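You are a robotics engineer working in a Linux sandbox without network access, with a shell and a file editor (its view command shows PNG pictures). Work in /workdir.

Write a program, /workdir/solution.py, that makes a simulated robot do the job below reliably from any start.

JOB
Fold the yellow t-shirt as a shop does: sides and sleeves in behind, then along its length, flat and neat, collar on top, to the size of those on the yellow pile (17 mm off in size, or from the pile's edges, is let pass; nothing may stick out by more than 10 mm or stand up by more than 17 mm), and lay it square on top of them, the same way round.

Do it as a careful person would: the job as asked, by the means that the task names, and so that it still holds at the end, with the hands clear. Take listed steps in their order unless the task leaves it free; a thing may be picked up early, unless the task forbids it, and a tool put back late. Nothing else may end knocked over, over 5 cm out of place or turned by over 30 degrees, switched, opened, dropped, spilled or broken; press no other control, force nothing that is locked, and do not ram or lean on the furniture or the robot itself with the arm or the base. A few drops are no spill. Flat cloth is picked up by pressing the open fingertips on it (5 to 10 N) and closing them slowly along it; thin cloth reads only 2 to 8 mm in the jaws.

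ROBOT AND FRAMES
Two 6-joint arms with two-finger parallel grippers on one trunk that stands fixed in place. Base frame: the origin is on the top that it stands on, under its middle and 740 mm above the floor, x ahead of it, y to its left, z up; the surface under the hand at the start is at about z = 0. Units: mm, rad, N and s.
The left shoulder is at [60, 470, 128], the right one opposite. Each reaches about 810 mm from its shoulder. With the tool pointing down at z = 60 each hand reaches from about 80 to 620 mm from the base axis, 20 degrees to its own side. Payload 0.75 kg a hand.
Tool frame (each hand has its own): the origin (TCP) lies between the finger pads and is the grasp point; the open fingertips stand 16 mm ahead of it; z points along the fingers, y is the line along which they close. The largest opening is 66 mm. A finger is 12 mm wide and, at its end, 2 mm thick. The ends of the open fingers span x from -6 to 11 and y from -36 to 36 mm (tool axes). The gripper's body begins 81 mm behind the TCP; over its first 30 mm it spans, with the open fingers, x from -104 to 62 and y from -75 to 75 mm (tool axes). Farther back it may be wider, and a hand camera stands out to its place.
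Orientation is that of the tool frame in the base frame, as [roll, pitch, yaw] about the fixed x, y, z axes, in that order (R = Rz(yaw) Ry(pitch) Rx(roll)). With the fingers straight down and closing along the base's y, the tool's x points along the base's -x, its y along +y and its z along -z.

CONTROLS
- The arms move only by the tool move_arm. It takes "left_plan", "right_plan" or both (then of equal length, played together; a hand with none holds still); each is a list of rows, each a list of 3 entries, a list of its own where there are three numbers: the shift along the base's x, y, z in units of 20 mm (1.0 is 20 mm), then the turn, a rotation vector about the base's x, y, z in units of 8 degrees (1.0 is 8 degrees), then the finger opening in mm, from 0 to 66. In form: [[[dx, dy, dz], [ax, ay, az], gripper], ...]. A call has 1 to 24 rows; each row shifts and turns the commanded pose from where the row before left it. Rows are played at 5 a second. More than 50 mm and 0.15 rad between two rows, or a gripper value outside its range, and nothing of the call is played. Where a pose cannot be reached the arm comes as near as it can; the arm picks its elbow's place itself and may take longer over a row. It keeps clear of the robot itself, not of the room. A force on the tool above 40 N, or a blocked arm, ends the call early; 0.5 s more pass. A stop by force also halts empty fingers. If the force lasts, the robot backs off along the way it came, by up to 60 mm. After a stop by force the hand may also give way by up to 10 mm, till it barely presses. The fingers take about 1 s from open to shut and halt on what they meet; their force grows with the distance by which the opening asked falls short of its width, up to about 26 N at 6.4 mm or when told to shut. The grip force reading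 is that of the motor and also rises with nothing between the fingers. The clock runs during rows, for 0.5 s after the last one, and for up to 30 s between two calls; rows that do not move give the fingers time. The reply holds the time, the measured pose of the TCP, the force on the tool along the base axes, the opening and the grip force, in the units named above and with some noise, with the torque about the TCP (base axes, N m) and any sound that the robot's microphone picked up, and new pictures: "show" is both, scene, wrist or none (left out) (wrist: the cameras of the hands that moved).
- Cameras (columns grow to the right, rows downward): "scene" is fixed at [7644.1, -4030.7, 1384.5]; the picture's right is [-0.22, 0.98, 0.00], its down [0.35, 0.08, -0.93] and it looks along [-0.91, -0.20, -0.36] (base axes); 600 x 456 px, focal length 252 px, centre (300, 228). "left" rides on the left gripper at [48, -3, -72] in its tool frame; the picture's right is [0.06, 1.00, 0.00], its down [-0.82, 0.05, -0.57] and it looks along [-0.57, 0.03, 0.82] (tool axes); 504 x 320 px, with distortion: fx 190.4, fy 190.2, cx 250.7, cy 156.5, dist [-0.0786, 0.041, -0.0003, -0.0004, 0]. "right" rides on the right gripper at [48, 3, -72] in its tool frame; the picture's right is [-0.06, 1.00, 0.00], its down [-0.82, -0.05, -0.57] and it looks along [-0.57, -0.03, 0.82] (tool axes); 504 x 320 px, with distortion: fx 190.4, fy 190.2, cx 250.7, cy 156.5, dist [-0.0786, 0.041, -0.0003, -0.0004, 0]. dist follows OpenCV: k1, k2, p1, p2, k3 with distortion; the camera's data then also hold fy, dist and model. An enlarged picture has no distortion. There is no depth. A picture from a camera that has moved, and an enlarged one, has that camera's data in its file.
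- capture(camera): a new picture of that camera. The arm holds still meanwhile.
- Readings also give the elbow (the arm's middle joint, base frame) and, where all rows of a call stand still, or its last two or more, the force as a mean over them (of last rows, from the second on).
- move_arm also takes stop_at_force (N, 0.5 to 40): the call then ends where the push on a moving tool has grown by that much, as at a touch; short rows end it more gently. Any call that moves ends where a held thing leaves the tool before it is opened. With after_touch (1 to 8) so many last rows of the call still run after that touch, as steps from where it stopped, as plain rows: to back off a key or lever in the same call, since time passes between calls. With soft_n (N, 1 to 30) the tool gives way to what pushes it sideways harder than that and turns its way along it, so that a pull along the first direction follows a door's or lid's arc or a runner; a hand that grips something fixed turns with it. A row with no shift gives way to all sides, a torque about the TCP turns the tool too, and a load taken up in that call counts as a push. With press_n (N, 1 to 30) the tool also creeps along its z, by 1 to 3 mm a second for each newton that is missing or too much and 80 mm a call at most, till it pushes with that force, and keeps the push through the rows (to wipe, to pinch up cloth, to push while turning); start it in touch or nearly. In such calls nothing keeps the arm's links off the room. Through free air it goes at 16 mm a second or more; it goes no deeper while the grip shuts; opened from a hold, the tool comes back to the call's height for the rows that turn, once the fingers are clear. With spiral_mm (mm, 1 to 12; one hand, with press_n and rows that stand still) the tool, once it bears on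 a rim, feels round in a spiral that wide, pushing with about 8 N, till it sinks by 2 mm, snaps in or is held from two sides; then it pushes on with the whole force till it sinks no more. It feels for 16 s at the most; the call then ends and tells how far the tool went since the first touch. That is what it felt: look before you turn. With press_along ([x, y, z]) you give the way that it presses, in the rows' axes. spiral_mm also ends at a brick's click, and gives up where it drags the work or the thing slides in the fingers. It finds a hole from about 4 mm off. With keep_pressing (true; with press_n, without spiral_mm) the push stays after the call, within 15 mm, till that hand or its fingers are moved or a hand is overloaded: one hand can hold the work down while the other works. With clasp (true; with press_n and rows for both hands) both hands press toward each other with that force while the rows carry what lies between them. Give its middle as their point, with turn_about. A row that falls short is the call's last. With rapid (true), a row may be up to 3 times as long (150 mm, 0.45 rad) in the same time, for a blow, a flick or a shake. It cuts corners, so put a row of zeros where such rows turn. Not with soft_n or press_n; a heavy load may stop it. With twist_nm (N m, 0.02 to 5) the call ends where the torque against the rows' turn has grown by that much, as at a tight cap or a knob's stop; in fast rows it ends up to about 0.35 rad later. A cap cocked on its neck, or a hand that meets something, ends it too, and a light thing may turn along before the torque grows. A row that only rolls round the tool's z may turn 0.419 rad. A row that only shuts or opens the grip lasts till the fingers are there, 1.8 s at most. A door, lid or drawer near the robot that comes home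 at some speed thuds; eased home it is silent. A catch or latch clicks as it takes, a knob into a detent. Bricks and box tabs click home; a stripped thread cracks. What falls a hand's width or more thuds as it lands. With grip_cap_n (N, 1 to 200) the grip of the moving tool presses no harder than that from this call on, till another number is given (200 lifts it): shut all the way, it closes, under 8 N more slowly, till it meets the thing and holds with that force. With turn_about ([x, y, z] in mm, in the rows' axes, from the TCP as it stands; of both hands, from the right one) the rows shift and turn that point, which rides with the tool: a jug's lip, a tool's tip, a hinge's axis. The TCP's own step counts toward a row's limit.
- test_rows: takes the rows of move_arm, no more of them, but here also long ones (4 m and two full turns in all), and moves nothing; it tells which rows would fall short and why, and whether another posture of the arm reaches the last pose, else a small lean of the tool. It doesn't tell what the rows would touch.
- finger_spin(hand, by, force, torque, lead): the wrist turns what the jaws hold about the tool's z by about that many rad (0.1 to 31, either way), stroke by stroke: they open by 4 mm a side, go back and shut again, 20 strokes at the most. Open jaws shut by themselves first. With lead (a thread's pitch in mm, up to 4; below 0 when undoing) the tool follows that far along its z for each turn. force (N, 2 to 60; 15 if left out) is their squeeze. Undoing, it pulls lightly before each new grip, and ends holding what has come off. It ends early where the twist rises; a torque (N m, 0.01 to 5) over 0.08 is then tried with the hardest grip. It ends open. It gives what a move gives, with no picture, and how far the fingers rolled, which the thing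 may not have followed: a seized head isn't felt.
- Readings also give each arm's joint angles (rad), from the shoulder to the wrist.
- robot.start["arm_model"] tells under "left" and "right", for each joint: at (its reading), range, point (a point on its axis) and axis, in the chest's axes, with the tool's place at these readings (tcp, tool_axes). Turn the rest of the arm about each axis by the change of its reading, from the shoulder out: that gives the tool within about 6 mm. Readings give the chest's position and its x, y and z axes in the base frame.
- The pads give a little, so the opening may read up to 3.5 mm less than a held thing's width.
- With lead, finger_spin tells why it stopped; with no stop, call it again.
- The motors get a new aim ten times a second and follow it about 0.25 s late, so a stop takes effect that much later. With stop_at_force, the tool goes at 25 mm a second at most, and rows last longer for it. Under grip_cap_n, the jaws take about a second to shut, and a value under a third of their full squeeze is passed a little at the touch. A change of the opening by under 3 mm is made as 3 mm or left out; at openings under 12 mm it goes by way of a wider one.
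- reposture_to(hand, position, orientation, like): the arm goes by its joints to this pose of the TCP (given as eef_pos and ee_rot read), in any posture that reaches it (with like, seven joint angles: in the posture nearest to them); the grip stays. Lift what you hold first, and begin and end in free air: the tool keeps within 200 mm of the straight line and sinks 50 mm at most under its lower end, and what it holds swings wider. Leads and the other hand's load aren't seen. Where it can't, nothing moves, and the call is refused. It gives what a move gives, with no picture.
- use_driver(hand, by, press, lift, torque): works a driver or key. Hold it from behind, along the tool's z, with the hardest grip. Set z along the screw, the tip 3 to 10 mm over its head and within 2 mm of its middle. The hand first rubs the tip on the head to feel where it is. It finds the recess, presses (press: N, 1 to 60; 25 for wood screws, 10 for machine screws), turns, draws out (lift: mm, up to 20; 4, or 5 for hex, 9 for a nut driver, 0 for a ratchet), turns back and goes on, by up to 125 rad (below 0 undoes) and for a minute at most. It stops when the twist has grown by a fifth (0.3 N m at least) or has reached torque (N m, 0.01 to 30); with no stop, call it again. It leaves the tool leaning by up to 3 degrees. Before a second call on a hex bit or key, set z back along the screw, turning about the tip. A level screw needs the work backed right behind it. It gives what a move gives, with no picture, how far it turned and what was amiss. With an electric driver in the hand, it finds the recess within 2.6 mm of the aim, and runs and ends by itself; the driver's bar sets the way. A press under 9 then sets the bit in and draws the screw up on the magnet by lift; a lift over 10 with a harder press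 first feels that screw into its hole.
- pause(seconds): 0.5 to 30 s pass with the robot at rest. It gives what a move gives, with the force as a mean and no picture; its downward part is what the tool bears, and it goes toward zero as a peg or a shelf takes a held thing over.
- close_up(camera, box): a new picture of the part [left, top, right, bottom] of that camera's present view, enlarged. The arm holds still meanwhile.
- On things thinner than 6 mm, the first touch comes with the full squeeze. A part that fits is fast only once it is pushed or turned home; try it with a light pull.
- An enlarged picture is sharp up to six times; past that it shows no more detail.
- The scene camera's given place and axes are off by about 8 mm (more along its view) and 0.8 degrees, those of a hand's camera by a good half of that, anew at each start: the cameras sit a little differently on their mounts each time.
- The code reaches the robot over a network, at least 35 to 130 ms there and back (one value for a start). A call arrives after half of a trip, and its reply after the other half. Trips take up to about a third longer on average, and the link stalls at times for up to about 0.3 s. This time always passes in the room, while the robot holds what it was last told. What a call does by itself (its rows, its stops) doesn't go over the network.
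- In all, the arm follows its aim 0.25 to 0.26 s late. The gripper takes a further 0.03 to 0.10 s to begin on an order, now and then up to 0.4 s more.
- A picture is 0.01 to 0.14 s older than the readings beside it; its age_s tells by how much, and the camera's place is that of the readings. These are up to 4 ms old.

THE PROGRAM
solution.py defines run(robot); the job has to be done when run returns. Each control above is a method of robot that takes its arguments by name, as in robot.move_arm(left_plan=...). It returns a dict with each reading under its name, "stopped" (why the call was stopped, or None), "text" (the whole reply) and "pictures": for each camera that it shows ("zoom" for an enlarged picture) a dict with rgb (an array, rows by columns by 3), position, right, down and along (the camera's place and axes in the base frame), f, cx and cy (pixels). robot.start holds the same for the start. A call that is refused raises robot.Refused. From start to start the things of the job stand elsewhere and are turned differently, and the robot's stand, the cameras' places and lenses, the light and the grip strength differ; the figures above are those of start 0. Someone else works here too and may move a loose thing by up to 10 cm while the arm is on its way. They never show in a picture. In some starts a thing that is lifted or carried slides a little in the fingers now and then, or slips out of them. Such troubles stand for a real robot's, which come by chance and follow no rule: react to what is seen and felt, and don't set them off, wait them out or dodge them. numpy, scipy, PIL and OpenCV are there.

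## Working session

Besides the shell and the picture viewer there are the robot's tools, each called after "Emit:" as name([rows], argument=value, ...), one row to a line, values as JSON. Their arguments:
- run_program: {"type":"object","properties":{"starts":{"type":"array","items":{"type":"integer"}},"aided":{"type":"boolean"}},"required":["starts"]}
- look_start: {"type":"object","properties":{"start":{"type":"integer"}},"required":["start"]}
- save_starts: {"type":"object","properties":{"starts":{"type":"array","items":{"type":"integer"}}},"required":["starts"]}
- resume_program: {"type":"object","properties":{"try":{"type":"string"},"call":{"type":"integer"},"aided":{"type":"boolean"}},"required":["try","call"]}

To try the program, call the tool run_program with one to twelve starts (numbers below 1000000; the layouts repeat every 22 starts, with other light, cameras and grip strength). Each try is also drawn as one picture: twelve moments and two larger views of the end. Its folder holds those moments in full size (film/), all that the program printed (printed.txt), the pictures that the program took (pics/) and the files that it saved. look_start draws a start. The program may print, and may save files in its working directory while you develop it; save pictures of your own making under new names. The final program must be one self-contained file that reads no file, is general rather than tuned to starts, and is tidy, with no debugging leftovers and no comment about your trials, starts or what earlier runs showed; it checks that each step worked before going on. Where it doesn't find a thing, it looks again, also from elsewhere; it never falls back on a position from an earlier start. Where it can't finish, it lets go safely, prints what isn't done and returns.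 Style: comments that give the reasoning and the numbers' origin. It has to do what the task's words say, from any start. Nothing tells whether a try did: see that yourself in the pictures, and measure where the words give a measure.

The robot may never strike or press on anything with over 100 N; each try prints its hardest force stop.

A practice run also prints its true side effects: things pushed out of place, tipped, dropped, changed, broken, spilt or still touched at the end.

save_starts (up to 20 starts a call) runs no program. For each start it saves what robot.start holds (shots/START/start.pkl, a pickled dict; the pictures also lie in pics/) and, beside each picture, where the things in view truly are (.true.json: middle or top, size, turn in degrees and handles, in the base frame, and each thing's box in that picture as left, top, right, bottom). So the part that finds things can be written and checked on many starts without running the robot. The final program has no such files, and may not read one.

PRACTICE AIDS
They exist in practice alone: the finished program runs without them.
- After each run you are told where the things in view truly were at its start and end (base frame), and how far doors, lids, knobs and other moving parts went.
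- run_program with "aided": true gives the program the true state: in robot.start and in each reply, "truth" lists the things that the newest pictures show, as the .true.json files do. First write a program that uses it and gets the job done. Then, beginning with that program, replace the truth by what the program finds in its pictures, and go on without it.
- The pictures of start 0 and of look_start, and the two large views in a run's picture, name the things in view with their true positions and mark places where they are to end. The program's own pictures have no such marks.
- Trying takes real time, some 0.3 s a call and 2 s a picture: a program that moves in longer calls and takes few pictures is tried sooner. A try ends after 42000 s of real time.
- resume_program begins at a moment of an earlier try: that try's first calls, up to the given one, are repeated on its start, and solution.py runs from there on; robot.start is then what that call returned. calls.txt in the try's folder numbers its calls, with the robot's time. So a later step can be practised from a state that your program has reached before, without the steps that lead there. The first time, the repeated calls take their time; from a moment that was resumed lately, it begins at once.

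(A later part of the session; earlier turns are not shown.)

```bash
cd /workdir/dev && sed -n 331,640p p1_core.py
```

```text
    def intrusion(self, hand, q, headroom=0.):
        """How deep the gripper's body, the wrist or the forearm would dip into what stands about.

        If headroom is asked for, the fingertips count too.
        """
        p, r, elbow, wrist = forward(hand, q)
        points = np.vstack([p + SHELL @ r.T, wrist - 50 * UP, (wrist + elbow) / 2 - 50 * UP]
                           + ([p + TIP * r[:, 2]] if headroom else []))
        return max(0., (self.skyline(points) + headroom - points[:, 2]).max())

    def swing(self, goals, rest=0, **options):
        """Goes to true joint angles along a straight line in joint space, in rapid rows of even length."""
        curves = {h: np.linspace(self.joints(h), q, 24) for h, q in goals.items()}
        spans = []
        for hand, curve in curves.items():
            poses = [forward(hand, q)[:2] for q in curve]
            spans.append([max(np.linalg.norm(b[0] - a[0]) / 100, angle_between(a[1], b[1]) / 0.33)
                          for a, b in zip(poses, poses[1:])])
        done = np.r_[0, np.cumsum(np.max(spans, axis=0) + 1e-9)]
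        marks = np.r_[np.linspace(0, done[-1], math.ceil(done[-1]) + 1)[1:], [done[-1]] * rest]
        return self.play({h: np.stack([np.interp(marks, done, joint) for joint in c.T], 1)
                          for h, c in curves.items()}, **options)

    def travel(self, goals, **options):
        """A swing, if need be by way of other postures; drawn in, an arm can turn freely about its waist."""
        here = {h: self.joints(h) for h in HANDS}
        free = [h for h in HANDS if h in goals or self.grip[h] > 0]     # a hand that holds cloth stays put
        drawn = {h: np.r_[here[h][0], DRAWN_IN] for h in free}
        turned = {h: np.r_[goals.get(h, here[h])[0], DRAWN_IN] for h in free}
        dice = np.random.default_rng(0)

        def detour(start):
            return {h: np.clip((start[h] + goals.get(h, drawn[h]) + drawn[h]) / 3 + dice.normal(0, 0.3, 6), Q_MIN, Q_MAX)
                    for h in free}

        routes = itertools.chain(
            [[goals]], [[{h: goals[h]}, goals] for h in goals], [[{h: drawn[h]}, goals] for h in free],
            [[drawn, goals], [drawn, turned, goals]], ([detour(here), goals] for _ in range(150)))
        for route in routes:
            stands = list(itertools.accumulate(route, lambda a, b: {**a, **b}, initial=here))
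            if all(self.clear(leg, stand) for leg, stand in zip(route, stands)):
                for leg in route[:-1]:
                    self.swing(leg)
                return self.swing(goals, **options)
        NOTE("NO CLEAR ROUTE", here, goals)  # DEV
        raise Trouble("the arms have no clear way")

    def view(self, hand, box=None):
        if box is None:
            return View(self, hand, self.call("capture", camera=hand)["pictures"][hand])
        return View(self, hand, self.call("close_up", camera=hand, box=[int(b) for b in box])["pictures"]["zoom"])


class Move:
    """Straight ways for the fingertips of one or both hands, strung together and then played at once."""

    def __init__(self, arms, hands):
        self.arms = arms
        self.paths, self.grips = {h: [] for h in hands}, {h: [] for h in hands}

    def to(self, spots=None, step=36., grip=None, rows=1):
        """Adds rows of at most `step` mm, over which the opening changes evenly to `grip`."""
        starts, ends = {h: self.arms.spot[h] for h in self.paths}, {}
        for hand, start in starts.items():
            end = ends[hand] = np.array((spots or {}).get(hand, start))
            end[3] = start[3] + wrap(end[3] - start[3])
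            turn = angle_between(*(forward(hand, posture(hand, s))[1] for s in (start, end)))
            rows = max(rows, math.ceil(np.linalg.norm(end[:3] - start[:3]) / step), math.ceil(turn / step * 300))
        for hand, start in starts.items():
            opening = (self.grips[hand] or [self.arms.grip[hand]])[-1]
            self.paths[hand] += [posture(hand, shifted(s, z=self.arms.floor[hand]))
                                 for s in np.linspace(start, ends[hand], rows + 1)[1:]]
            wanted = grip[hand] if isinstance(grip, dict) else opening if grip is None else grip
            self.grips[hand] += list(np.linspace(opening, wanted, rows + 1)[1:])
            self.arms.spot[hand] = ends[hand]
        return self

    def play(self, **options):
        arms = self.arms
        CHECK(arms, self.paths)  # DEV
        if arms.play(self.paths, self.grips, **options):
            return True
        for hand in self.paths:
            # Stopped on the way: go on from where the hand is.
            r = forward(hand, arms.joints(hand))[1]
            lean = unit(r[:2, 2]) * math.acos(max(-1., min(1., -r[2, 2])))
            tip = arms.tip(hand)
            arms.spot[hand] = make_spot(tip, tip[2], heading((tool(0, lean).T @ r)[:2, 0] * [1, -1]), lean)
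        return False


class View:
    """A hand camera's picture, with the joint angles that it was taken at."""

    def __init__(self, arms, hand, picture):
        self.hand, self.rgb = hand, np.asarray(picture["rgb"])
        self.offset, self.mount = arms.offset[hand], arms.mount[hand]    # shared: calibrate() fills them in
        self.joints = arms.read_joints(hand)
        self.fellow = arms.joints(other(hand))
        self.gain, self.unhidden, self.layers = arms.gain[hand], None, None
        self.k = np.array([[picture["f"], 0, picture["cx"] - .5],
                           [0, picture.get("fy", picture["f"]), picture["cy"] - .5], [0, 0, 1]])
        self.dist = np.array(picture.get("dist", np.zeros(5)), float)
        p, r = arms.read_pose(hand)
        axes = Rotation.from_matrix(np.array([picture[a] for a in ("right", "down", "along")]).T).as_matrix()
        self.seat = r.T @ (np.array(picture["position"]) - p), r.T @ axes

    def camera(self, errors=None):
        """The camera's true place and axes."""
        offset, mount = (self.offset, self.mount) if errors is None else (errors[:6], errors[6:])
        p, r = forward(self.hand, self.joints + offset)[:2]
        return p + r @ (self.seat[0] + 1000 * mount[3:]), r @ rot(mount[:3]) @ self.seat[1]

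    def rays(self, pixels):
        """Unit rays in the camera's axes."""
        n = cv2.undistortPointsIter(np.asarray(pixels, float).reshape(-1, 1, 2), self.k, self.dist,
                                    None, None, (3, 20, 1e-6))[:, 0]
        n = np.c_[n, np.ones(len(n))]
        return n / np.linalg.norm(n, axis=1, keepdims=True)

    def project(self, points):
        """Pixels of points in the base frame; those behind the camera land outside the picture."""
        c, r = self.camera()
        v = (np.asarray(points, np.float32) - c.astype(np.float32)) @ r.astype(np.float32)
        n = v[..., :2] / np.maximum(v[..., 2:], 1e-3)
        r2 = np.minimum((n * n).sum(-1, keepdims=True), 9)
        n = n * (1 + self.dist[0] * r2 + self.dist[1] * r2 * r2)
        return np.clip(n * np.diag(self.k)[:2] + self.k[:2, 2], -99, 999).astype(np.float32)

    def free(self):
        """The pixels that the hand's own open fingers don't hide."""
        columns, rows = np.meshgrid(np.arange(0, self.rgb.shape[1], 4) + 1.5, np.arange(0, self.rgb.shape[0], 4) + 1.5)
        d = self.rays(np.c_[columns.ravel(), rows.ravel()]) @ (rot(self.mount[:3]) @ self.seat[1]).T
        eye = self.seat[0] + 1000 * self.mount[3:]
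        # Each finger is a wedge: where a ray crosses the planes |y| = const of the finger,
        # it must pass ahead of the tip or beside the finger's flank, which widens backwards.
        hidden = np.zeros(len(d), bool)
        for y in (28, 33, 38, 46, 56, 68):
            t = (np.sign(d[:, 1]) * y - eye[1]) / np.where(np.abs(d[:, 1]) < 1e-6, 1e-6, d[:, 1])
            x, z = eye[0] + t * d[:, 0], eye[2] + t * d[:, 2]
            back = TIP - z
            hidden |= (back > max(-8, 2.2 * (y - 42))) & (x < 14 + 0.16 * back)
        hidden = cv2.resize(hidden.reshape(rows.shape).astype(np.uint8), None, fx=4, fy=4, interpolation=cv2.INTER_NEAREST)
        return hidden[:self.rgb.shape[0], :self.rgb.shape[1]] == 0

    def blot(self, mask, points):
        """Clears the part of a mask that a convex body covers."""
        c, r = self.camera()
        v = (points - c) @ r
        ahead = v[:, 2] > 0.35 * np.linalg.norm(v, axis=1)
        if ahead.sum() > 2:
            v = v[ahead, :2] / v[ahead, 2:]
            r2 = (v * v).sum(1, keepdims=True)
            pixels = v * (1 + self.dist[0] * r2 + self.dist[1] * r2 * r2) * np.diag(self.k)[:2] + self.k[:2, 2]
            cv2.fillConvexPoly(mask, cv2.convexHull(pixels.round().astype(np.int32)), 0)

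    def usable(self, bodies=()):
        """A weight for each pixel: 0 where the robot or one of the convex bodies is in the way, 1 well clear."""
        if self.unhidden is None:
            self.unhidden = self.free().astype(np.uint8)
            ball = np.array([unit(d) for d in itertools.product((-1, 0, 1), repeat=3)])
            for *centre, radius in [*body(other(self.hand), self.fellow), *POLE]:
                self.blot(self.unhidden, centre + ball * (radius + 12))
        mask = self.unhidden.copy()
        for points in bodies:
            self.blot(mask, points)
        mask = cv2.copyMakeBorder(mask, 1, 1, 1, 1, cv2.BORDER_CONSTANT)
        return np.minimum(cv2.distanceTransform(mask, cv2.DIST_L2, 3)[1:-1, 1:-1] / 12, 1)


# ---------------------------------------------------------------------------
# Calibration.  The readings come from the motors, and each joint truly stands
# up to a few degrees from its reading.  These offsets and the cameras' seats
# are found by a bundle adjustment over pictures of the room.
# ---------------------------------------------------------------------------
def find_tracks(views):
    """Lists of (view, unit ray) for room features that several views show."""
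    sift = cv2.SIFT_create(nfeatures=1500, contrastThreshold=0.01)
    rays, codes = [], []
    for view in views:
        grey = cv2.resize(cv2.cvtColor(view.rgb, cv2.COLOR_RGB2GRAY), None, fx=2, fy=2, interpolation=cv2.INTER_CUBIC)
        points, code = sift.detectAndCompute(grey, cv2.resize(view.free().astype(np.uint8), None, fx=2, fy=2))
        if len(points) < 2:
            points, code = [cv2.KeyPoint(0, 0, 1)] * 2, np.ones((2, 128), np.float32)
        # Back to the small picture's pixels; SIFT's own doubling adds a quarter of a large one.
        rays.append(view.rays(np.array([p.pt for p in points]) / 2 - 0.375))
        codes.append(np.sqrt(code / (code.sum(1, keepdims=True) + 1e-6)))
    cameras = [view.camera() for view in views]
    parent = {}

    def root(key):
        while parent.setdefault(key, key) != key:
            key = parent[key]
        return key

    for i, (ci, ri) in enumerate(cameras):
        for j, (cj, rj) in enumerate(cameras[:i]):
            # The uncalibrated poses are good to some 8 degrees, which already rules out most pairings.
            gap = np.abs((rays[i] @ ri.T) @ np.cross(unit(ci - cj), rays[j] @ rj.T).T)
            cost = np.where(gap < 0.15, 2 - 2 * codes[i] @ codes[j].T, 2)
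            best = cost.argmin(1)
            two = np.partition(cost, 1, axis=1)
            a = np.flatnonzero((two[:, 0] < 0.6 * two[:, 1]) & (two[:, 0] < 0.3))
            if len(a) < 12:
                continue
            b = best[a]
            _, good = cv2.findEssentialMat(rays[i][a, :2] / rays[i][a, 2:], rays[j][b, :2] / rays[j][b, 2:],
                                           np.eye(3), cv2.RANSAC, 0.99, 0.004)
            if good is not None and good.sum() >= 10:
                for x, y in zip(a[good[:, 0] > 0], b[good[:, 0] > 0]):
                    parent[root((i, x))] = root((j, y))
    groups = {}
    for key in list(parent):
        groups.setdefault(root(key), []).append(key)
    return [[(i, rays[i][x]) for i, x in group] for group in groups.values()
            if len({i for i, _ in group}) == len(group) >= 3]


def calibrate(arms, views):
    """Sets the arms' offsets.  Returns how many sightings agree with them, for each hand."""
    tracks = find_tracks(views)
    if len(tracks) < 30:
        return dict.fromkeys(HANDS, 0)
    seen_by = np.array([i for t in tracks for i, _ in t])
    seen = np.array([ray for t in tracks for _, ray in t])
    point = np.repeat(np.arange(len(tracks)), [len(t) for t in tracks])
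    side = np.array([HANDS.index(v.hand) for v in views])[seen_by]
    # A point is a direction from its first view and an inverse distance, so far walls do no harm.
    first = [views[t[0][0]].camera() for t in tracks]
    anchor = np.array([c for c, _ in first])
    ahead = np.array([r @ t[0][1] for (_, r), t in zip(first, tracks)])
    across = np.cross(ahead, [.3, .2, .9])
    across /= np.linalg.norm(across, axis=1, keepdims=True)
    third = np.cross(ahead, across)

    def place(errors):
        cameras = [v.camera(errors[HANDS.index(v.hand)]) for v in views]
        return np.array([c for c, _ in cameras])[seen_by], np.array([r for _, r in cameras])[seen_by]

    def misses(cameras, points):
        d = (ahead + points[:, :1] * across + points[:, 1:2] * third)[point]
        d = np.einsum("nji,nj->ni", cameras[1], d + points[point, 2:] * (anchor[point] - cameras[0]) / 1000)
        return (d / np.linalg.norm(d, axis=1, keepdims=True) - seen) * views[0].k[0, 0]

    # Expected sizes (rad, m): joints near the hand are off the most; the mount by 0.5 degrees and 4 mm.
    spread = np.r_[np.radians([1.2, .4, .4, 2.5, 2.5, 2.5]), [rad(.4)] * 3, [.004] * 3]
    prior = np.tile((0.5 / spread) ** 2, 2)
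    errors, points = np.zeros((2, 12)), np.tile([0, 0, .7], (len(tracks), 1))
    for sweep in range(26):
        cameras = place(errors)
        miss = misses(cameras, points)
        size = np.linalg.norm(miss, axis=1)
        weight = 1 / (1 + (size / max(.4, 20 * .75 ** sweep)) ** 2)
        by_arm = np.zeros((len(miss), 3, 24))
        for k, e in enumerate(np.eye(12) * 1e-6):
            by_arm[np.arange(len(miss)), :, 12 * side + k] = (misses(place(errors + e), points) - miss) / 1e-6
        by_point = np.stack([(misses(cameras, points + e) - miss) / 1e-6 for e in np.eye(3) * 1e-6], 2)
        weighed = (by_point * weight[:, None, None]).transpose(0, 2, 1)
        starts = np.flatnonzero(np.diff(point, prepend=-1))
        own = np.linalg.inv(np.add.reduceat(weighed @ by_point, starts) + .3 * np.eye(3))
        mixed = np.add.reduceat(weighed @ by_arm, starts)
        pull = np.add.reduceat(weighed @ miss[:, :, None], starts)
        flat = by_arm.reshape(-1, 24)
        flat_weighed = flat * np.repeat(weight, 3)[:, None]
        normal = flat_weighed.T @ flat - mixed.reshape(-1, 24).T @ (own @ mixed).reshape(-1, 24) + np.diag(prior)
        slope = flat_weighed.T @ miss.ravel() - mixed.reshape(-1, 24).T @ (own @ pull).ravel() + prior * errors.ravel()
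        change = -np.linalg.solve(normal, slope) * (sweep > 1)
        errors += change.reshape(2, 12)
        points -= (own @ (pull + mixed @ change[:, None]))[:, :, 0]
        points[:, 2] = np.clip(points[:, 2], .02, 15)
    for k, hand in enumerate(HANDS):
        arms.offset[hand][:], arms.mount[hand][:] = errors[k, :6], errors[k, 6:]
    NOTE("cal", np.degrees(errors[:, :9]).round(2), (errors[:, 9:] * 1000).round(1), "sd", np.degrees(.3 * np.sqrt(np.diag(np.linalg.inv(normal)))).reshape(2, 12)[:, :6].round(2), "n", len(size), np.median(size))  # DEV
    return {hand: int(((size < 1) & (side == k)).sum()) for k, hand in enumerate(HANDS)}


# The survey, for the left hand (the right one's is its mirror image): TCP, heading and lean of the
# fingers, and the turn about them, in degrees.  In the first five the hand is near the middle, so both
# cameras get to see the same things from the same place, which ties the two waists together.
SURVEY = [((330, 60, 330), 0, 50, 0), ((340, 10, 300), -25, 35, 20), ((360, 40, 260), 25, 35, -15),
          ((320, 60, 250), 0, 15, 0), ((400, 60, 360), 0, 70, 0), ((370, 200, 340), -10, 55, 35),
          ((360, 340, 330), -20, 62, -30), ((300, 380, 400), -50, 45, 0), ((230, 330, 260), -70, 48, -35),
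          ((250, 320, 230), -45, 25, 45), ((340, 330, 230), -5, 45, 0), ((350, 190, 300), -30, 45, -25)]


def survey(arms):
    """Takes both hands through the survey, half a round apart, and calibrates the arms.  Returns the pictures."""
    views = []
    for mirror in (1, -1):      # a second round, if one is needed, has the hands turned the other way
        for k in range(len(SURVEY)):
            goals = {}
            for hand, sign, shift in (("left", 1, 6), ("right", -1, 11)):
                p, yaw, lean, spin = SURVEY[(k + shift) % len(SURVEY)]
                r = tool(sign * rad(yaw), rad(lean) * towards(sign * rad(yaw))) @ rot_z(mirror * sign * rad(spin))
                goals[hand] = inverse(hand, np.multiply(p, [1, sign, 1]), r)
            arms.swing(goals, rest=2)
            views += [arms.view(hand) for hand in HANDS]
        if min(calibrate(arms, views).values()) > 100:
            return views
    raise Trouble("the cameras show too little to calibrate the arms by")
```

```bash
cd /workdir/dev && cat p2_see.py p3_shape.py
```

```text
# ---------------------------------------------------------------------------
# Seeing the table.  Hand pictures are laid onto a level plane, which gives a
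# plan view in millimetres.
# ---------------------------------------------------------------------------
class Plan:
    """A grid over part of the table: rows run along x, columns along y."""

    def __init__(self, centre, half, cell):
        self.cell = cell
        self.origin = np.asarray(centre[:2], float) - half
        self.shape = tuple((2 * np.broadcast_to(half, 2) / cell).astype(int) + 1)
        self.xy = self.origin + cell * np.stack(np.mgrid[:self.shape[0], :self.shape[1]], -1)

    def read(self, image, points):
        """An image's values at points given in millimetres."""
        index = (np.asarray(points)[..., :2] - self.origin) / self.cell
        return ndimage.map_coordinates(image, np.moveaxis(index, -1, 0), order=1, mode="nearest")

    def depth(self, mask):
        """The distance from a mask's edge in millimetres, positive inside."""
        inner, outer = (cv2.distanceTransform(m.astype(np.uint8), cv2.DIST_L2, 5) for m in (mask, ~mask))
        return np.clip(np.where(mask, inner - .5, .5 - outer), -1e4, 1e4) * self.cell

    def opened(self, mask, radius):
        """The mask without its parts that are too narrow for a disc."""
        return self.depth(self.depth(mask) > radius) > -radius

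    def closed(self, mask, radius):
        return ~self.opened(~mask, radius)

    def lay(self, view, z, hidden=()):
        """A view's colours on the plane at height z, and how well each cell is seen."""
        points = np.dstack([self.xy, np.broadcast_to(z, self.shape)])
        pixels = view.project(points)
        colour = cv2.remap(view.rgb, pixels, None, cv2.INTER_CUBIC).astype(np.float32) * view.gain
        ray = view.camera()[0] - points
        far = np.linalg.norm(ray, axis=2)
        sharp = np.minimum(view.k[0, 0] / far * self.cell, 1)
        return colour, cv2.remap(view.usable(hidden), pixels, None, cv2.INTER_LINEAR) * (ray[..., 2] / far) ** 2 * sharp

    def mosaic(self, views, z, hidden=()):
        total, weight = np.zeros(self.shape + (3,)), np.zeros(self.shape)
        for view in views:
            colour, w = self.lay(view, z, hidden)
            w = w.astype(float) ** 8      # nearly a choice of the best view, but without seams
            total += colour * w[..., None]
            weight += w
        return (total / np.maximum(weight, 1e-30)[..., None]).astype(np.float32), weight > 1e-14

    def carve(self, views, z):
        """The cells at height z that are cloth in every view that shows them, and how surely each is printed on."""
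        points = np.dstack([self.xy, np.broadcast_to(z, self.shape)])
        solid, ink, count = np.ones(self.shape, bool), np.zeros(self.shape), np.zeros(self.shape)
        for view in views:
            pixels, ray = view.project(points), view.camera()[0] - points
            seen = cv2.remap(view.usable(), pixels, None, cv2.INTER_LINEAR) > 0.3
            seen &= ray[..., 2] > 0.7 * np.linalg.norm(ray, axis=2)
            layers = cv2.remap(cloth_in(view), pixels, None, cv2.INTER_LINEAR)
            solid &= ~seen | (layers[..., 0] > 0.5)
            ink += seen * layers[..., 1]
            count += seen
        solid = ndimage.binary_fill_holes(solid & (count > 0))
        return solid, solid * ink / np.maximum(count, 1)


def balance(views):
    """Sets each camera's gains so that the table top, the lightest wide grey in sight, reads 200 in each colour."""
    spots = np.stack(np.mgrid[-420:421:12, -420:421:12, 0:1], -1).reshape(-1, 3)
    for hand in HANDS:
        own, colours = [view for view in views if view.hand == hand], []
        for view in own:
            pixels = view.project(spots)[None]
            seen = cv2.remap(view.usable(), pixels, None, cv2.INTER_NEAREST) > 0.9
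            colours.append(cv2.remap(view.rgb, pixels, None, cv2.INTER_LINEAR)[seen])
        colours = np.vstack(colours).astype(float)
        colours = colours[colours.min(1) > 0.68 * colours.max(1)]
        bright = colours.sum(1)
        own[0].gain[:] = 200 / np.median(colours[bright > 0.85 * np.percentile(bright, 92)], axis=0)


def tint(colour):
    """How far a colour lacks blue (0 for grey), and its hue from 0 for red to 1 for pure yellow."""
    r, g, b = np.moveaxis(colour, -1, 0)
    return 1 - 2 * b / np.maximum(r + g, 1), (g - b) / np.maximum(r - b, 1)


def yellow(colour):
    """Shirt cloth has a strength of 0.45 to 0.7 at a hue of 0.75; bare wood about 0.35 at a hue of 0.6."""
    strength, hue = tint(colour)
    return (strength > 0.31 + 2.2 * np.maximum(0.74 - hue, 0)) & (hue < 1.05) & (colour[..., 0] > 25)


def lettered(colour):
    """The dull violet of the print's lettering."""
    r, g, b = np.moveaxis(colour, -1, 0)
    return (b > 1.04 * g) & (r > 1.02 * g) & (b > 0.85 * r) & (g > 40) & (g < 175)


def cloth_in(view):
    """Two layers over a picture: 1 where it shows shirt cloth, and 1 where that cloth is printed on."""
    if view.layers is None:
        colour = cv2.GaussianBlur(view.rgb * view.gain, (0, 0), 0.7)
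        plain, disc = yellow(colour), np.ones((3, 3), bool)
        plain = ndimage.binary_propagation(ndimage.binary_opening(plain, disc), mask=plain)
        cloth = ndimage.binary_fill_holes(ndimage.binary_closing(np.pad(plain, 1, "edge"), disc))[1:-1, 1:-1]
        view.layers = np.dstack([cloth, cloth & ~plain & (colour.max(2) > 60)]).astype(np.float32)
    return view.layers


class Lookouts:
    """Safe poses from which the hand cameras look down on the table."""

    def __init__(self, arms):
        self.arms, self.poses = arms, {}
        for hand, sign in zip(HANDS, (1, -1)):
            found = []
            for height, out, swing, (yaw, lean) in itertools.product(
                    (260, 330, 410, 490), range(130, 620, 60), range(-165, 20, 12),
                    # With the hand turned round, the camera gets farthest out and still looks straight down.
                    [*itertools.product((-70, -35, 0, 35, 70), (-12, 0, 14)), (-140, -22), (140, -22)]):
                eye = at(SHOULDER[hand][:2] + out * towards(sign * rad(swing)), height)
                r = tool(sign * rad(swing + yaw), rad(lean) * towards(sign * rad(swing + yaw)))
                p = eye - r @ CAMERA
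                if sign * p[1] > 20 and (height > 300 or out > 450) and reachable(hand, p, r):
                    q = inverse(hand, p, r)
                    if pole_gap(hand, q) > 40:
                        found.append((q, eye, r))
            self.poses[hand] = [np.array(x) for x in zip(*found)]

    def quality(self, hand, spots):
        """How well each pose shows each spot: best from straight above and near."""
        _, eye, r = self.poses[hand]
        ray = (spots[None] - eye[:, None]).astype(np.float32)
        v = ray @ r.astype(np.float32)
        # Clear of the fingers and inside the picture: from 2 degrees short of the fingers' direction
        # to 23 beyond it, and 42 degrees to each side.
        inside = (-v[..., 0] > -0.035 * v[..., 2]) & (-v[..., 0] < 0.42 * v[..., 2]) & (np.abs(v[..., 1]) < 0.9 * v[..., 2])
        far = np.linalg.norm(ray, axis=2)
        return inside * (0.3 + 0.7 * (ray[..., 2] / far) ** 4) * np.minimum(480 / far, 1)

    def scan(self, spots, z=0., hands=HANDS, enough=0.8, rounds=4, zoom=2):
        """Pictures that together show all the spots, chosen one after another for what they add."""
        arms = self.arms
        spots = np.c_[np.asarray(spots)[:, :2], np.full(len(spots), z)]
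        qualities = {h: np.minimum(self.quality(h, spots), enough) for h in hands}
        have, views = np.zeros(len(spots)), []
        for _ in range(rounds):
            goals = {}
            for hand in sorted(hands, key=lambda h: -np.maximum(qualities[h] - have, 0).mean(1).max()):
                joints = self.poses[hand][0]
                gain = np.maximum(qualities[hand] - have, 0).mean(1)
                worth = gain / (1 + 0.08 * np.abs(joints - arms.joints(hand)).max(1))
                safe = (k for k in np.argsort(-worth)[:400] if gain[k] > 0.006 and arms.intrusion(hand, joints[k], 40) == 0)
                for k in itertools.islice(safe, 40):
                    if arms.clear({**goals, hand: joints[k]}):
                        goals[hand] = joints[k]
                        have = np.maximum(have, qualities[hand][k])
                        break
            if not goals:
                break
            arms.swing(goals, rest=1, grips=dict.fromkeys(goals, OPEN))
            for hand in goals:
                views += shoot(arms, hand, zoom)
        return views


def shoot(arms, hand, zoom=2):
    """A picture, and enlarged ones of those parts of its free half that show cloth."""
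    view = arms.view(hand)
    views = [view]
    cloth = yellow(view.rgb * view.gain) & view.free()
    cloth[170:] = False
    cloth = cv2.morphologyEx(cloth.astype(np.uint8), cv2.MORPH_OPEN, np.ones((3, 3), np.uint8)) > 0
    height, width = np.array(cloth.shape) // max(zoom, 1)
    while zoom > 1 and cloth.sum() > 150 and len(views) < 7:
        rows, columns = np.nonzero(cloth)
        left = int(np.clip(columns.min() - 12, 0, cloth.shape[1] - width))
        top = int(np.clip(rows[columns < left + width].min() - 12, 0, cloth.shape[0] - height))
        views.append(arms.view(hand, (left, top, left + width, top + height)))
        cloth[top:top + height - 12, left:left + width - (12 if left + width < cloth.shape[1] else 0)] = False
    return views


# ---------------------------------------------------------------------------
# The shirt's outline.  In the shirt's own frame u runs from the collar's two
# tips towards the hem and v across, from the middle line.
# ---------------------------------------------------------------------------
LENGTH, WIDTH = 430., 300.      # of the spread shirt's body, measured in plan views
# Half of the yoke's outline as (u, v): the back of the neck, the collar's tip and the sloping shoulder.
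HALF_YOKE = np.array([(12.5, 0), (12.3, 8), (11.6, 16), (10.3, 24), (8.3, 32), (5.6, 40), (2.8, 47), (1.5, 52),
                      (5, 57), (9, 63), (13, 71), (17, 79), (21, 87), (26, 97), (31, 108)])
YOKE = np.vstack([HALF_YOKE, HALF_YOKE[1:] * [1, -1]])
# The hem, seen from its own middle, and the two sides as far as a hand's length up from it.
HEM = np.array([(0, v) for v in range(-135, 136, 18)] + [(u, sign * WIDTH / 2) for u in range(12, 160, 21) for sign in (1, -1)])
HALF_SHIRT = np.array([(2, 52), (25, 100), (48, 150), (95, 222), (170, 185), (255, 150), (345, 150), (LENGTH, 150)])
STATIONS = np.arange(35., LENGTH - 10, 10)    # the u at which the sides are measured


class Frame:
    """A place and a heading on the table."""

    def __init__(self, origin, angle):
        self.origin, self.angle = np.asarray(origin, float), float(angle)
        self.axes = np.array([towards(angle), towards(angle + math.pi / 2)])

    def world(self, uv):
        return self.origin + np.asarray(uv, float) @ self.axes

    def local(self, xy):
        return (np.asarray(xy)[..., :2] - self.origin) @ self.axes.T

    def area(self, u, v, count=(11, 9)):
        """A grid of points over the rectangle with these ranges."""
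        return self.world(list(itertools.product(np.linspace(*u, count[0]), np.linspace(*v, count[1]))))

    def shirt_spots(self, half=160., sleeves=True):
        """Points over a shirt that lies in this frame."""
        return np.vstack([self.area((-10, 440), (-half, half))] + [self.area((40, 190), (-225, 225), (8, 2))] * sleeves)


def fit(misses, start):
    """The figures, all in about millimetres, that make the misses least; a few wide ones count for little."""
    steps = np.eye(len(start)) / 2
    return optimize.least_squares(misses, start, lambda x: np.array([misses(x + e) - misses(x - e) for e in steps]).T,
                                  loss="cauchy", f_scale=1.5, max_nfev=20).x


class Shape:
    """A patch of cloth in a plan view."""

    def __init__(self, plan, colour, mask):
        self.plan, self.colour, self.mask = plan, colour, mask
        self.depth = cv2.GaussianBlur(plan.depth(mask), (0, 0), 0.8)
        self.points = plan.xy[mask]
        self.area = len(self.points) * plan.cell ** 2
        outline = max(cv2.findContours(mask.astype(np.uint8), cv2.RETR_EXTERNAL, cv2.CHAIN_APPROX_NONE)[0], key=len)
        self.outline = plan.origin + plan.cell * outline[:, 0, ::-1]
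        self.centre = self.points.mean(0)

    def inside(self, points):
        return self.plan.read(self.depth, points)

    def inward(self, point, radius=30):
        """The direction in which the cloth lies, seen from a point of its edge."""
        return unit(self.points[np.linalg.norm(self.points - point, axis=1) < radius].mean(0) - point)

    def printed(self):
        """The points that show the print."""
        return self.plan.xy[self.plan.opened((self.depth > 3) & ~yellow(self.colour) & (self.colour.max(2) > 70), 2.5)]

    def match(self, end, most=8.):
        """The frame that puts one of the shirt's ends on this outline, and the mean miss, each counted up to `most`."""
        trunk = np.mgrid[45:151:35, -60:61:40].reshape(2, -1).T      # cloth has to follow the end

        def misses(pose):
            frame = Frame(pose[:2], pose[2] / 100)
            return np.r_[self.inside(frame.world(end)), np.minimum(self.inside(frame.world(trunk)), 0) / 2]

        def cost(pose):
            return np.minimum(np.abs(misses(pose)), most).sum() / len(end)

        # Any point of the outline may be the end's middle; the chord across it gives the heading.
        points = self.outline[::2]
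        reach = int(22 / self.plan.cell)
        chords = np.roll(points, reach, 0) - np.roll(points, -reach, 0)
        angles = np.arctan2(chords[:, 0], -chords[:, 1])
        ahead = np.c_[np.cos(angles), np.sin(angles)]
        flip = self.inside(points + 25 * ahead) < self.inside(points - 25 * ahead)
        angles, ahead[flip] = angles + math.pi * flip, -ahead[flip]
        starts = sorted(np.c_[points - end[0, 0] * ahead, 100 * angles], key=cost)[:6]
        best = min((fit(misses, start) for start in starts), key=cost)
        return Frame(best[:2], wrap(best[2] / 100)), cost(best)


def cloth_patches(plan, views, z, hidden=()):
    """The patches of shirt cloth in a plan view at height z, the largest first."""
    colour, seen = plan.mosaic(views, z, hidden)
    colour = cv2.GaussianBlur(colour, (0, 0), 0.6)
    mask = plan.opened(yellow(colour) & seen, 3)
    # The print is not yellow: add its strokes, and fill what is enclosed.
    lettering = (plan.depth(mask) > -9) & seen & lettered(colour)
    mask = ndimage.binary_fill_holes(plan.closed(mask | lettering, 3))
    labels, count = ndimage.label(mask)
    sizes = np.bincount(labels.ravel(), minlength=count + 1)[1:] * plan.cell ** 2
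    return [Shape(plan, colour, labels == k + 1) for k in np.argsort(-sizes) if sizes[k] > 8000]


def reaches(shape, frame, stations=STATIONS):
    """How far the cloth reaches out from the middle line at each station, for v > 0 and for v < 0."""
    u, v = frame.local(shape.outline).T
    near = np.abs(u - stations[:, None]) < 6
    return np.array([np.where(near, sign * v, 0).max(1) for sign in (1, -1)])


def ends(shape, frame, v, width=6):
    """The u at which the cloth begins and ends, at v from the middle line."""
    local = frame.local(shape.points)
    u = local[np.abs(local[:, 1] - v) < width, 0]
    return np.percentile(u, [0.5, 99.5])


def sides_of(frame):
    """The sign of v on each hand's side of the shirt."""
    left = 1 if frame.axes[1][1] > 0 else -1
    return {"left": left, "right": -left}
```

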